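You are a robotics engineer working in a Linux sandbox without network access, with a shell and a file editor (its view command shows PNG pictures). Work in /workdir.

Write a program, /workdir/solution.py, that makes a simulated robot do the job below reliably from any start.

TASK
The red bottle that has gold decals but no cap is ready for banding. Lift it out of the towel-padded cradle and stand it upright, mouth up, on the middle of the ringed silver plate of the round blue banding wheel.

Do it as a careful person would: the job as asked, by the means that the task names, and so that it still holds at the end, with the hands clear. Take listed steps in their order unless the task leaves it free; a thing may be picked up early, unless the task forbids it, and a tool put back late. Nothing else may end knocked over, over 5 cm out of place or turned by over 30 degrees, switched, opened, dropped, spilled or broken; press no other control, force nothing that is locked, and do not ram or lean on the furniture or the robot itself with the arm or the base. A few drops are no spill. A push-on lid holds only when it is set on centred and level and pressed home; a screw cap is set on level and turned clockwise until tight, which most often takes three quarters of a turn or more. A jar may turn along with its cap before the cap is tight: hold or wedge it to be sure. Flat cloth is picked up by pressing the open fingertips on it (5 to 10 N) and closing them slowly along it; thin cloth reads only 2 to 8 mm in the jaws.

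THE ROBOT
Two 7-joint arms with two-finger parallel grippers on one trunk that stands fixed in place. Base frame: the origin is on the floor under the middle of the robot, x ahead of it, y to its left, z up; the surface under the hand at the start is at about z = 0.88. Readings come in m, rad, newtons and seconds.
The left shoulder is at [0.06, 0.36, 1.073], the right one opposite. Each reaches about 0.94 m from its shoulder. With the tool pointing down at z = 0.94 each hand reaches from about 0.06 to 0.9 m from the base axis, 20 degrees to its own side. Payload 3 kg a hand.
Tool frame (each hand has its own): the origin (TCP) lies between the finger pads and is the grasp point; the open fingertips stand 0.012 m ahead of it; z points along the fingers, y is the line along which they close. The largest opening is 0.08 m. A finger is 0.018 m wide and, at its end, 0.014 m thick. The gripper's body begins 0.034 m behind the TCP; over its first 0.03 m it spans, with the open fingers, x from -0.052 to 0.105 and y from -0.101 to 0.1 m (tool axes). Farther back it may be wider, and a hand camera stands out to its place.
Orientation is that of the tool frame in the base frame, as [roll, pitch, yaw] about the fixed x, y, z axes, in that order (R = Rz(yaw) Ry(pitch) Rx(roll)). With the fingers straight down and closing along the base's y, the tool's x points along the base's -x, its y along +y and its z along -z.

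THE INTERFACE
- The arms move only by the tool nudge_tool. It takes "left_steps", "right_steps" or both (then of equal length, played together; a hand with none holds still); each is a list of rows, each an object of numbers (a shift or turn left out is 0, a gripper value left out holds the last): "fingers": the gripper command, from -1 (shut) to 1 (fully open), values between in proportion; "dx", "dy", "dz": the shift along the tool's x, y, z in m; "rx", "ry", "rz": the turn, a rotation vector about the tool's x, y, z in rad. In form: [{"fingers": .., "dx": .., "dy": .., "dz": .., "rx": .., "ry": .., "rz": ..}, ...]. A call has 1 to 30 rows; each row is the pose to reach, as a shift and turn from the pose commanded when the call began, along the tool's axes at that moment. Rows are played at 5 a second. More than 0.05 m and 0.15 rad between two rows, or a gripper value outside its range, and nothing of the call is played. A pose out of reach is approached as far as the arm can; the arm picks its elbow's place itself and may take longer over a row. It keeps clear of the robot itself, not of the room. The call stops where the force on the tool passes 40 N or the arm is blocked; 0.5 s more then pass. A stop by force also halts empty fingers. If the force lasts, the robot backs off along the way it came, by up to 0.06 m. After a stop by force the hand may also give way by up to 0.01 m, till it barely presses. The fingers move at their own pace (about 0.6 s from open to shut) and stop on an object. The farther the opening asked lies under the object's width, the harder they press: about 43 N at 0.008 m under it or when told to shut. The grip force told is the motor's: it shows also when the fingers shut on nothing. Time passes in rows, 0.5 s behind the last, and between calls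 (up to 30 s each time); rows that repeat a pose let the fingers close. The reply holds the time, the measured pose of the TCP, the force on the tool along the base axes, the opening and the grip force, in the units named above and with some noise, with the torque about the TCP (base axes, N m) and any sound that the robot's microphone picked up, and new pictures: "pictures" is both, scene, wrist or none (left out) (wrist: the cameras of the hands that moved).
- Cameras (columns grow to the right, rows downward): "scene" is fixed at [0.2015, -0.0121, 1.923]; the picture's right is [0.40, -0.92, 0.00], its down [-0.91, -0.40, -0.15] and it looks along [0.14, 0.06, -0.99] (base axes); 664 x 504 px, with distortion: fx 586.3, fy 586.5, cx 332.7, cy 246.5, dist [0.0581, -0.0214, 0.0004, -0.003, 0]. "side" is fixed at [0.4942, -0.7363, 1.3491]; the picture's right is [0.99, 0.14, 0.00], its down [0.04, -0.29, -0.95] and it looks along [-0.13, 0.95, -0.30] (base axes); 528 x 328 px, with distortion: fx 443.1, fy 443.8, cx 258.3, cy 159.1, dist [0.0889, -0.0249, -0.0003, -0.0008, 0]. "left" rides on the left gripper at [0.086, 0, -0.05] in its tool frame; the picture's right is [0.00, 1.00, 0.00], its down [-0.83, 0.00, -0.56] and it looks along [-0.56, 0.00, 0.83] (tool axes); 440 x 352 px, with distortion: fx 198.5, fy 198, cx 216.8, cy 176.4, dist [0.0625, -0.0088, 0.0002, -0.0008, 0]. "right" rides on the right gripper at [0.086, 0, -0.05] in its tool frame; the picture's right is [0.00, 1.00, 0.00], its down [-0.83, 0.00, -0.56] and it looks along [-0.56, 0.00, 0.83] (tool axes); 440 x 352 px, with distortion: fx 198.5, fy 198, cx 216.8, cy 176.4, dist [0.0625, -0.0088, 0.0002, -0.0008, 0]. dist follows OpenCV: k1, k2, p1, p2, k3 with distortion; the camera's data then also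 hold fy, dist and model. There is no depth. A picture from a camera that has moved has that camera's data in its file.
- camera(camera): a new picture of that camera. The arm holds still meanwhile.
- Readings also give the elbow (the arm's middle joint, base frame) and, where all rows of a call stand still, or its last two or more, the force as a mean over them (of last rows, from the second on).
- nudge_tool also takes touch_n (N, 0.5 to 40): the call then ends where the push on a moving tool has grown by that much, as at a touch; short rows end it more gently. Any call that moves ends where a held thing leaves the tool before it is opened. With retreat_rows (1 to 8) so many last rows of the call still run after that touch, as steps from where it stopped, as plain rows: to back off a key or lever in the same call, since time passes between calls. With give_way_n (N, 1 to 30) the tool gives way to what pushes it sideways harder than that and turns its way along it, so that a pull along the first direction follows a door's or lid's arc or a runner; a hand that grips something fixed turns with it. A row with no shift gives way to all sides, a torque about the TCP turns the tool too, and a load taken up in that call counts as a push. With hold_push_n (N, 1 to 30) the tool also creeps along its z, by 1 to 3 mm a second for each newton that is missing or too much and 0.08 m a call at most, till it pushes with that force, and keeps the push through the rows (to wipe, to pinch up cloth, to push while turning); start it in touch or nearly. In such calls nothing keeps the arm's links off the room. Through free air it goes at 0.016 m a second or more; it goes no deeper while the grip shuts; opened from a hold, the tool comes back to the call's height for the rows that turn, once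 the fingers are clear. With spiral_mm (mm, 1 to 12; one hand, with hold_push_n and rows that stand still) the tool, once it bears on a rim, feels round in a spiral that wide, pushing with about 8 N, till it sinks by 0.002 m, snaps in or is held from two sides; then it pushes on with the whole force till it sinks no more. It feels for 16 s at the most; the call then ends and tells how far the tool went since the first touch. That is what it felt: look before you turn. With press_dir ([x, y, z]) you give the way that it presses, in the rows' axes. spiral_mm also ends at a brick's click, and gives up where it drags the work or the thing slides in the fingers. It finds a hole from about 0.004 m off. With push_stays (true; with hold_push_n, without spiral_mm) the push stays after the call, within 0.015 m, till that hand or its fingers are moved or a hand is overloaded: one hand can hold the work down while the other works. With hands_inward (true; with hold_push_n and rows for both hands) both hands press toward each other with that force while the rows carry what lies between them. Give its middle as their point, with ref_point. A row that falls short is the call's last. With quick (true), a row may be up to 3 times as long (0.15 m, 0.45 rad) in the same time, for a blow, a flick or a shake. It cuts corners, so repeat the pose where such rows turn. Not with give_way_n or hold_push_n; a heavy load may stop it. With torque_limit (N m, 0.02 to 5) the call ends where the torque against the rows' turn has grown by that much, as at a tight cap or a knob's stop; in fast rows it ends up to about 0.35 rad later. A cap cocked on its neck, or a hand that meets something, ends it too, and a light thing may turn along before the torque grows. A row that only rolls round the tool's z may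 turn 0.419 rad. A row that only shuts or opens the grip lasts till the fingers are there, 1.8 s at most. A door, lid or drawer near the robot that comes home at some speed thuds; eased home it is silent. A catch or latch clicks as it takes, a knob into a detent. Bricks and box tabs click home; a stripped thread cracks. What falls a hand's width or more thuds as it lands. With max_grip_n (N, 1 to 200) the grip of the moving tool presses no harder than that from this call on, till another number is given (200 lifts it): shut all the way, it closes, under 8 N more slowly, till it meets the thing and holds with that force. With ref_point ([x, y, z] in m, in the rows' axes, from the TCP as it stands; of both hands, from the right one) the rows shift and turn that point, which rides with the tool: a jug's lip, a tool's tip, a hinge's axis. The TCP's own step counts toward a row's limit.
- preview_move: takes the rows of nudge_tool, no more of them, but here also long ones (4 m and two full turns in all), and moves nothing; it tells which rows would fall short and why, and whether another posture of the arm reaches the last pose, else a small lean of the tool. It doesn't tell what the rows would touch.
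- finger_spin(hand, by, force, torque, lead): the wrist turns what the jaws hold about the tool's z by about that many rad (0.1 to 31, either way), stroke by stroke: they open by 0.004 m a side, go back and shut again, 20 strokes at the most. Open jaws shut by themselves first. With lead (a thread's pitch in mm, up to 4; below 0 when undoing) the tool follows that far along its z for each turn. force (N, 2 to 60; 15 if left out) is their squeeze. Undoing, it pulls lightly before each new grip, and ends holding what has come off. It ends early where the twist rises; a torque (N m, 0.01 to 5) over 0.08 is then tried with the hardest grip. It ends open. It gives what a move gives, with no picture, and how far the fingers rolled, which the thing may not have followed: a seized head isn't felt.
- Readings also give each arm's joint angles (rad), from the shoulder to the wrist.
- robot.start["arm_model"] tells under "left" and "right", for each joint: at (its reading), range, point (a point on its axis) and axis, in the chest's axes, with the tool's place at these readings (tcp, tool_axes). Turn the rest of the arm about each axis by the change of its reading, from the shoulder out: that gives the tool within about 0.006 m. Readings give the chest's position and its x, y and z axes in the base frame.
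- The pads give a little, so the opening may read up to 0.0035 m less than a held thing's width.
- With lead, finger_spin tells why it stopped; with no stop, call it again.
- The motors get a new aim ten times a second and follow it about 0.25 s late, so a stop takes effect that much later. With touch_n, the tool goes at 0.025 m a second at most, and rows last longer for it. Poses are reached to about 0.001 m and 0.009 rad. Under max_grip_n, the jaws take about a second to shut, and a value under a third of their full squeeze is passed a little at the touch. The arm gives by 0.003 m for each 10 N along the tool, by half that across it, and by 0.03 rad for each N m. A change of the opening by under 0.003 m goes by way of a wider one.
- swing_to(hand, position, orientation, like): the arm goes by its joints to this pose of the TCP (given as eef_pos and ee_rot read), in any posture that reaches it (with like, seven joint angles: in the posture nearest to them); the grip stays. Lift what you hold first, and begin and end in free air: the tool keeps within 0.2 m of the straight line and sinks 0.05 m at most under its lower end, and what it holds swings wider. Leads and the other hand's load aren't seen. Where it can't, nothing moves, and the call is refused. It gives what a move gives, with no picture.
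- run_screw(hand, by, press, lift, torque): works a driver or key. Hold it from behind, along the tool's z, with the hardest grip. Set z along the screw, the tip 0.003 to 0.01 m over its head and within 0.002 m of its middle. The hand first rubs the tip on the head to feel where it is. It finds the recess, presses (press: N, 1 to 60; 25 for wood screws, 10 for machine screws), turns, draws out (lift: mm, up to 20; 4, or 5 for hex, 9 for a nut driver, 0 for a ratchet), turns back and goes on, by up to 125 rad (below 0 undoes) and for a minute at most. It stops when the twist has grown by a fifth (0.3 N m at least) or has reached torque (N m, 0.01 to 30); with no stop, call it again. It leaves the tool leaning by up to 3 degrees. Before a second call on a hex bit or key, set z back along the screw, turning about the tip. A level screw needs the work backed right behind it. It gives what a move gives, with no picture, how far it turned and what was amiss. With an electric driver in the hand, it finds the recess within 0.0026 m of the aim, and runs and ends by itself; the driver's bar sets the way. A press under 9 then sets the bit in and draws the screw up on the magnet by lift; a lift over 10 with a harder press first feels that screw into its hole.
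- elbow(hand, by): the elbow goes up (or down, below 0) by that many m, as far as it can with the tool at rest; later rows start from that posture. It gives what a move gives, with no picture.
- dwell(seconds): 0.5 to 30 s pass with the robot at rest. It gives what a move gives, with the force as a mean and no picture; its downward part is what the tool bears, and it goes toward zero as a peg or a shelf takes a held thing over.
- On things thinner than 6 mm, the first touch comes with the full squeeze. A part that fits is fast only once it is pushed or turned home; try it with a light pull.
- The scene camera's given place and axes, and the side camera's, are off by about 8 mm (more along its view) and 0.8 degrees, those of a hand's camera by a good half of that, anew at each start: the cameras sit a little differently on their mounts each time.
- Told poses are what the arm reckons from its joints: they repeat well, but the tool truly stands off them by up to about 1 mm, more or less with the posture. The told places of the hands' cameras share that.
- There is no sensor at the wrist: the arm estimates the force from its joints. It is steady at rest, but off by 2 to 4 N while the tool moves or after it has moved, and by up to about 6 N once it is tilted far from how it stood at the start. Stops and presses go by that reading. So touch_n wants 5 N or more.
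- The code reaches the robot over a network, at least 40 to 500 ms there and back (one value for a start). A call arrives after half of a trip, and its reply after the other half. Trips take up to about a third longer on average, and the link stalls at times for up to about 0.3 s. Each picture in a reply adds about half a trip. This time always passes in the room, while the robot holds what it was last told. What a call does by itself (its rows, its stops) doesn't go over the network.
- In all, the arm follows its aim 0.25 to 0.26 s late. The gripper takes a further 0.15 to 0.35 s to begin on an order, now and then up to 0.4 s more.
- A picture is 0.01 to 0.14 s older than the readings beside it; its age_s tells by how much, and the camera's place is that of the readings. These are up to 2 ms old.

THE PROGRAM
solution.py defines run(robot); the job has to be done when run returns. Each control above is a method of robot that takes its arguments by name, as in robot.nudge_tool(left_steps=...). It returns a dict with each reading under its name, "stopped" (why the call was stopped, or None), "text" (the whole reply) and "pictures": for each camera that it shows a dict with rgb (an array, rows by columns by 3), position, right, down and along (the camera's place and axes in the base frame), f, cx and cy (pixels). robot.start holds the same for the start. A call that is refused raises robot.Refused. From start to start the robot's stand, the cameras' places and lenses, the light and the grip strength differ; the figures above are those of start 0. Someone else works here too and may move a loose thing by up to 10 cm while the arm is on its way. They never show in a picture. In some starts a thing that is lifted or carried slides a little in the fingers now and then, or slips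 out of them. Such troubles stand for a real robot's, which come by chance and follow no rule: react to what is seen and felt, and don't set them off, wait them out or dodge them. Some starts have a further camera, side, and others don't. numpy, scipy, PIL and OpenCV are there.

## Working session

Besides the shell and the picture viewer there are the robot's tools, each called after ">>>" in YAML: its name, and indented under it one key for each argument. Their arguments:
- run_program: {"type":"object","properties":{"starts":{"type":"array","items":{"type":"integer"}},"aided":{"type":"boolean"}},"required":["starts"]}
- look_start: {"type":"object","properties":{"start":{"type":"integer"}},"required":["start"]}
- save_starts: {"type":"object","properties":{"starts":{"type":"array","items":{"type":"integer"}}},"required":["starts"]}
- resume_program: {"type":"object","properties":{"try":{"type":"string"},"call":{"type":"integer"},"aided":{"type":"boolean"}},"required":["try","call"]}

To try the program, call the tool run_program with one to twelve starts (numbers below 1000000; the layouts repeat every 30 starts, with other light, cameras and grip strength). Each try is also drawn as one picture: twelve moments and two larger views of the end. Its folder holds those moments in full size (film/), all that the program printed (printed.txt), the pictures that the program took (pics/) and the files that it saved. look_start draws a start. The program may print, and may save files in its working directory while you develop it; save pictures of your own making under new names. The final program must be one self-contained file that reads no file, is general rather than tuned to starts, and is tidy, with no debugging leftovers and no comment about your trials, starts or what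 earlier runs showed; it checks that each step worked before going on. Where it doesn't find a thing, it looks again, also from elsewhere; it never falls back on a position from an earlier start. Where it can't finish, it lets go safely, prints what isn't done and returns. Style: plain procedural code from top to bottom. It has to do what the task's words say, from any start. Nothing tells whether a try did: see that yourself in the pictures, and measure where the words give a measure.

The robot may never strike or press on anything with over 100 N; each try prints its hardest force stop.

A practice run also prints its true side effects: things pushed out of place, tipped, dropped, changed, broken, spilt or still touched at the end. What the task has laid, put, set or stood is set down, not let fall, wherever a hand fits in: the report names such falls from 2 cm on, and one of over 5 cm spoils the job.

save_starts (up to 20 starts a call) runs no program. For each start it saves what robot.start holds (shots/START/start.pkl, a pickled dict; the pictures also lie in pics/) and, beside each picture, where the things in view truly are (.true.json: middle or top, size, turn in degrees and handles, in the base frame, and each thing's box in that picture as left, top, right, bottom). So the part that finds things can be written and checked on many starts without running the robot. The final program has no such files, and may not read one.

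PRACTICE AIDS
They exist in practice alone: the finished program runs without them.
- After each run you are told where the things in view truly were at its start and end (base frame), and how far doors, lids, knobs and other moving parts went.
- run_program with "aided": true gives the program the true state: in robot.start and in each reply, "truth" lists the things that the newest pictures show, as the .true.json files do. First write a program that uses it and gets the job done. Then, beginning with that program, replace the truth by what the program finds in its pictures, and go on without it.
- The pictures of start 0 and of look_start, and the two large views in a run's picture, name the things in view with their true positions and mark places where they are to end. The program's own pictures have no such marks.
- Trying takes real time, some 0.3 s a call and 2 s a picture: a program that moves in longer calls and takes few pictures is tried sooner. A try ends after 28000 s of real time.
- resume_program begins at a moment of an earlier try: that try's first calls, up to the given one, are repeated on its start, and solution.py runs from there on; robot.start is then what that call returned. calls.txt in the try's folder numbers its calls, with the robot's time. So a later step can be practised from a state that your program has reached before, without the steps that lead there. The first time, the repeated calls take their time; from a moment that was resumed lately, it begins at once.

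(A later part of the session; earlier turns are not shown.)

View /workdir/runs/016_start126/film.png

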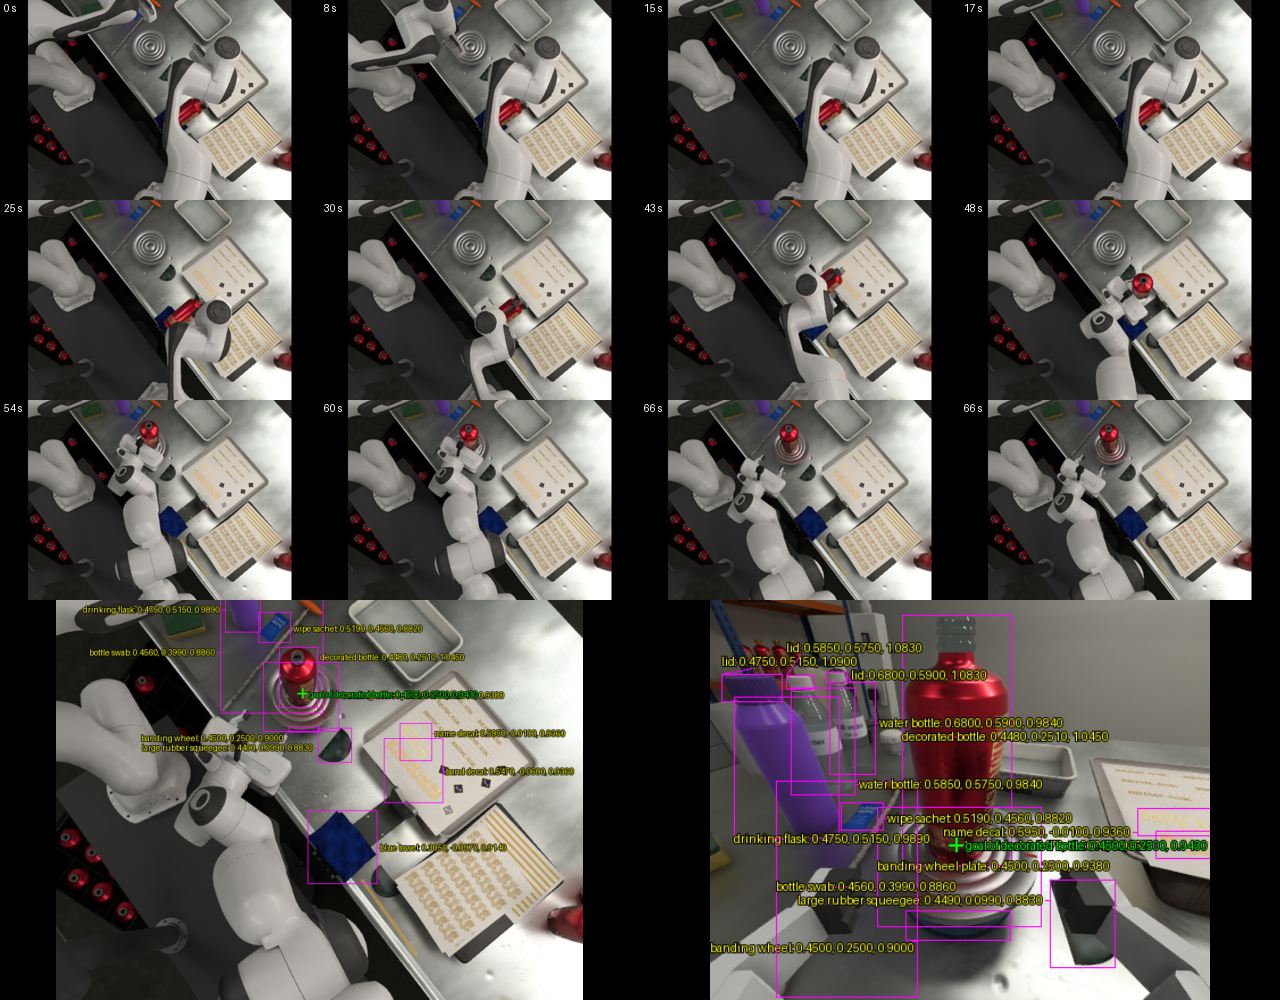

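```bash
cd /workdir && cut -c1-220 runs/016_start126/calls.txt; ls runs/016_start126 runs/016_start126/pics; cat runs/016_start126/printed.txt | cut -c1-200; cat runs/01[56]_start*/printed.txt | cut -c1-100 | sort | uniq -c
```

```text
1 0.1 s camera
2 4.5 s nudge_tool
3 4.6 s camera
4 8.5 s nudge_tool
5 8.6 s camera
6 12.7 s nudge_tool
7 12.8 s camera
8 15.0 s nudge_tool
9 15.2 s camera
10 16.8 s camera
11 17.2 s camera
12 17.6 s camera
13 18.1 s camera
14 20.4 s nudge_tool
15 20.5 s camera
16 24.8 s nudge_tool
17 24.9 s camera
18 28.6 s nudge_tool
19 29.8 s nudge_tool
20 29.9 s camera
21 31.2 s nudge_tool
22 31.3 s camera
23 33.7 s nudge_tool
24 36.8 s nudge_tool
25 37.6 s nudge_tool
26 38.8 s nudge_tool
27 41.7 s nudge_tool
28 43.3 s nudge_tool
29 47.3 s nudge_tool
30 48.1 s nudge_tool
31 48.2 s camera
32 48.5 s preview_move
33 52.1 s nudge_tool
34 52.2 s camera
35 54.0 s nudge_tool
36 54.8 s nudge_tool
37 56.4 s nudge_tool
38 56.5 s camera
39 58.8 s nudge_tool
40 58.9 s camera
41 60.2 s nudge_tool
42 61.0 s nudge_tool
43 63.1 s nudge_tool
44 65.5 s nudge_tool
45 65.6 s camera
46 65.8 s camera
runs/016_start126:
calls.txt
film
film.png
pics
printed.txt
solution.py

runs/016_start126/pics:
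000_left.json
000_left.png
000_right.json
000_right.png
000_scene.json
000_scene.png
000_side.json
000_side.png
001_left.json
001_left.png
003_left.json
003_left.png
006_left.json
006_left.png
008_left.json
008_left.png
011_left.json
011_left.png
012_scene.json
012_scene.png
013_side.json
013_side.png
014_right.json
014_right.png
015_left.json
015_left.png
017_right.json
017_right.png
020_right.json
020_right.png
024_right.json
024_right.png
026_right.json
026_right.png
037_left.json
037_left.png
041_left.json
041_left.png
046_left.json
046_left.png
048_left.json
048_left.png
055_left.json
055_left.png
056_right.json
056_right.png
Done: the bottle stands upright on the middle of the banding wheel.
     20 Done: the bottle stands upright on the middle of the banding wheel.
```

```bash
cd /workdir && python3 -c "
from PIL import Image, ImageDraw
names=['041_left','046_left','048_left','055_left']
W=Image.new('RGB',(4*420,560))
for i,n in enumerate(names):
    im=Image.open(f'runs/016_start126/pics/{n}.png').convert('RGB').crop((147,50,287,236)).resize((420,560),Image.LANCZOS)
    ImageDraw.Draw(im).text((5,5),n,fill='yellow')
    W.paste(im,(i*420,0))
W.save('/tmp/s126.png')
"; cmp solution.py runs/016_start126/solution.py && echo same-as-run; grep -nE 'open\(|pickle|imwrite|truth|TODO|debug|trial|start [0-9]' solution.py; python3 -m pyflakes solution.py 2>&1 | head
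```

```text
same-as-run
python3.13: No module named pyflakes
```

View /tmp/s126.png

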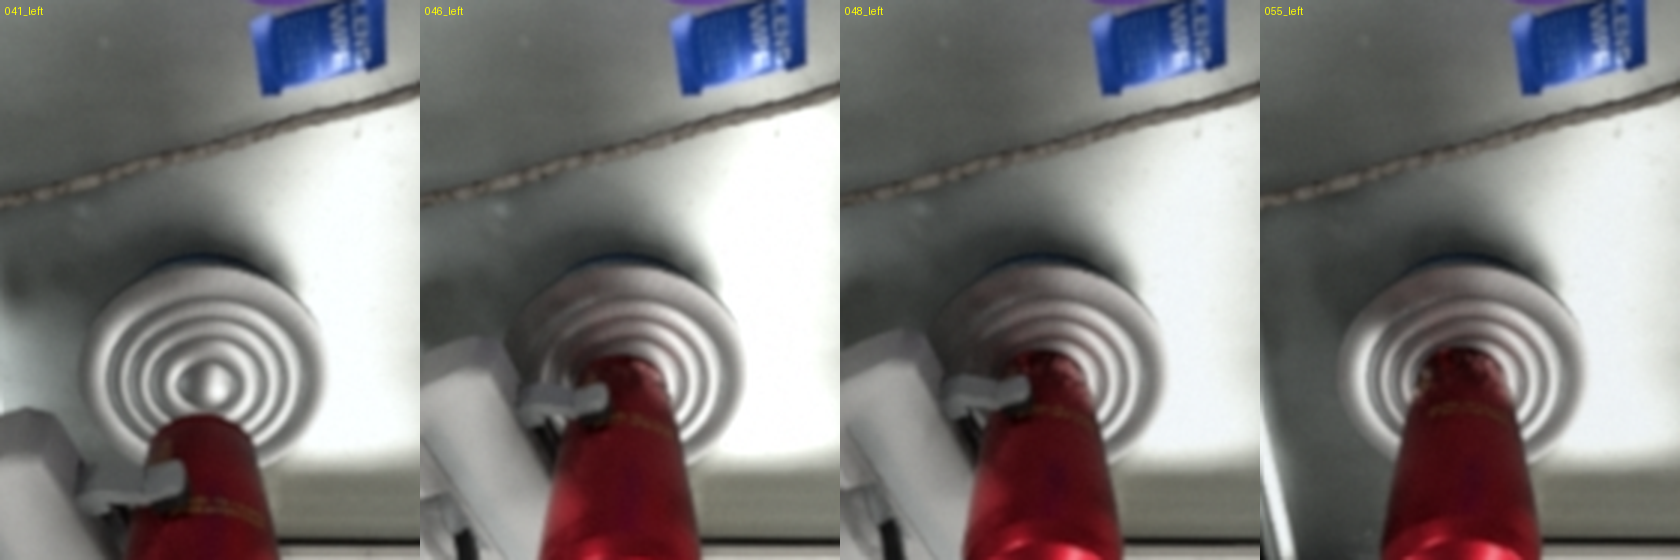

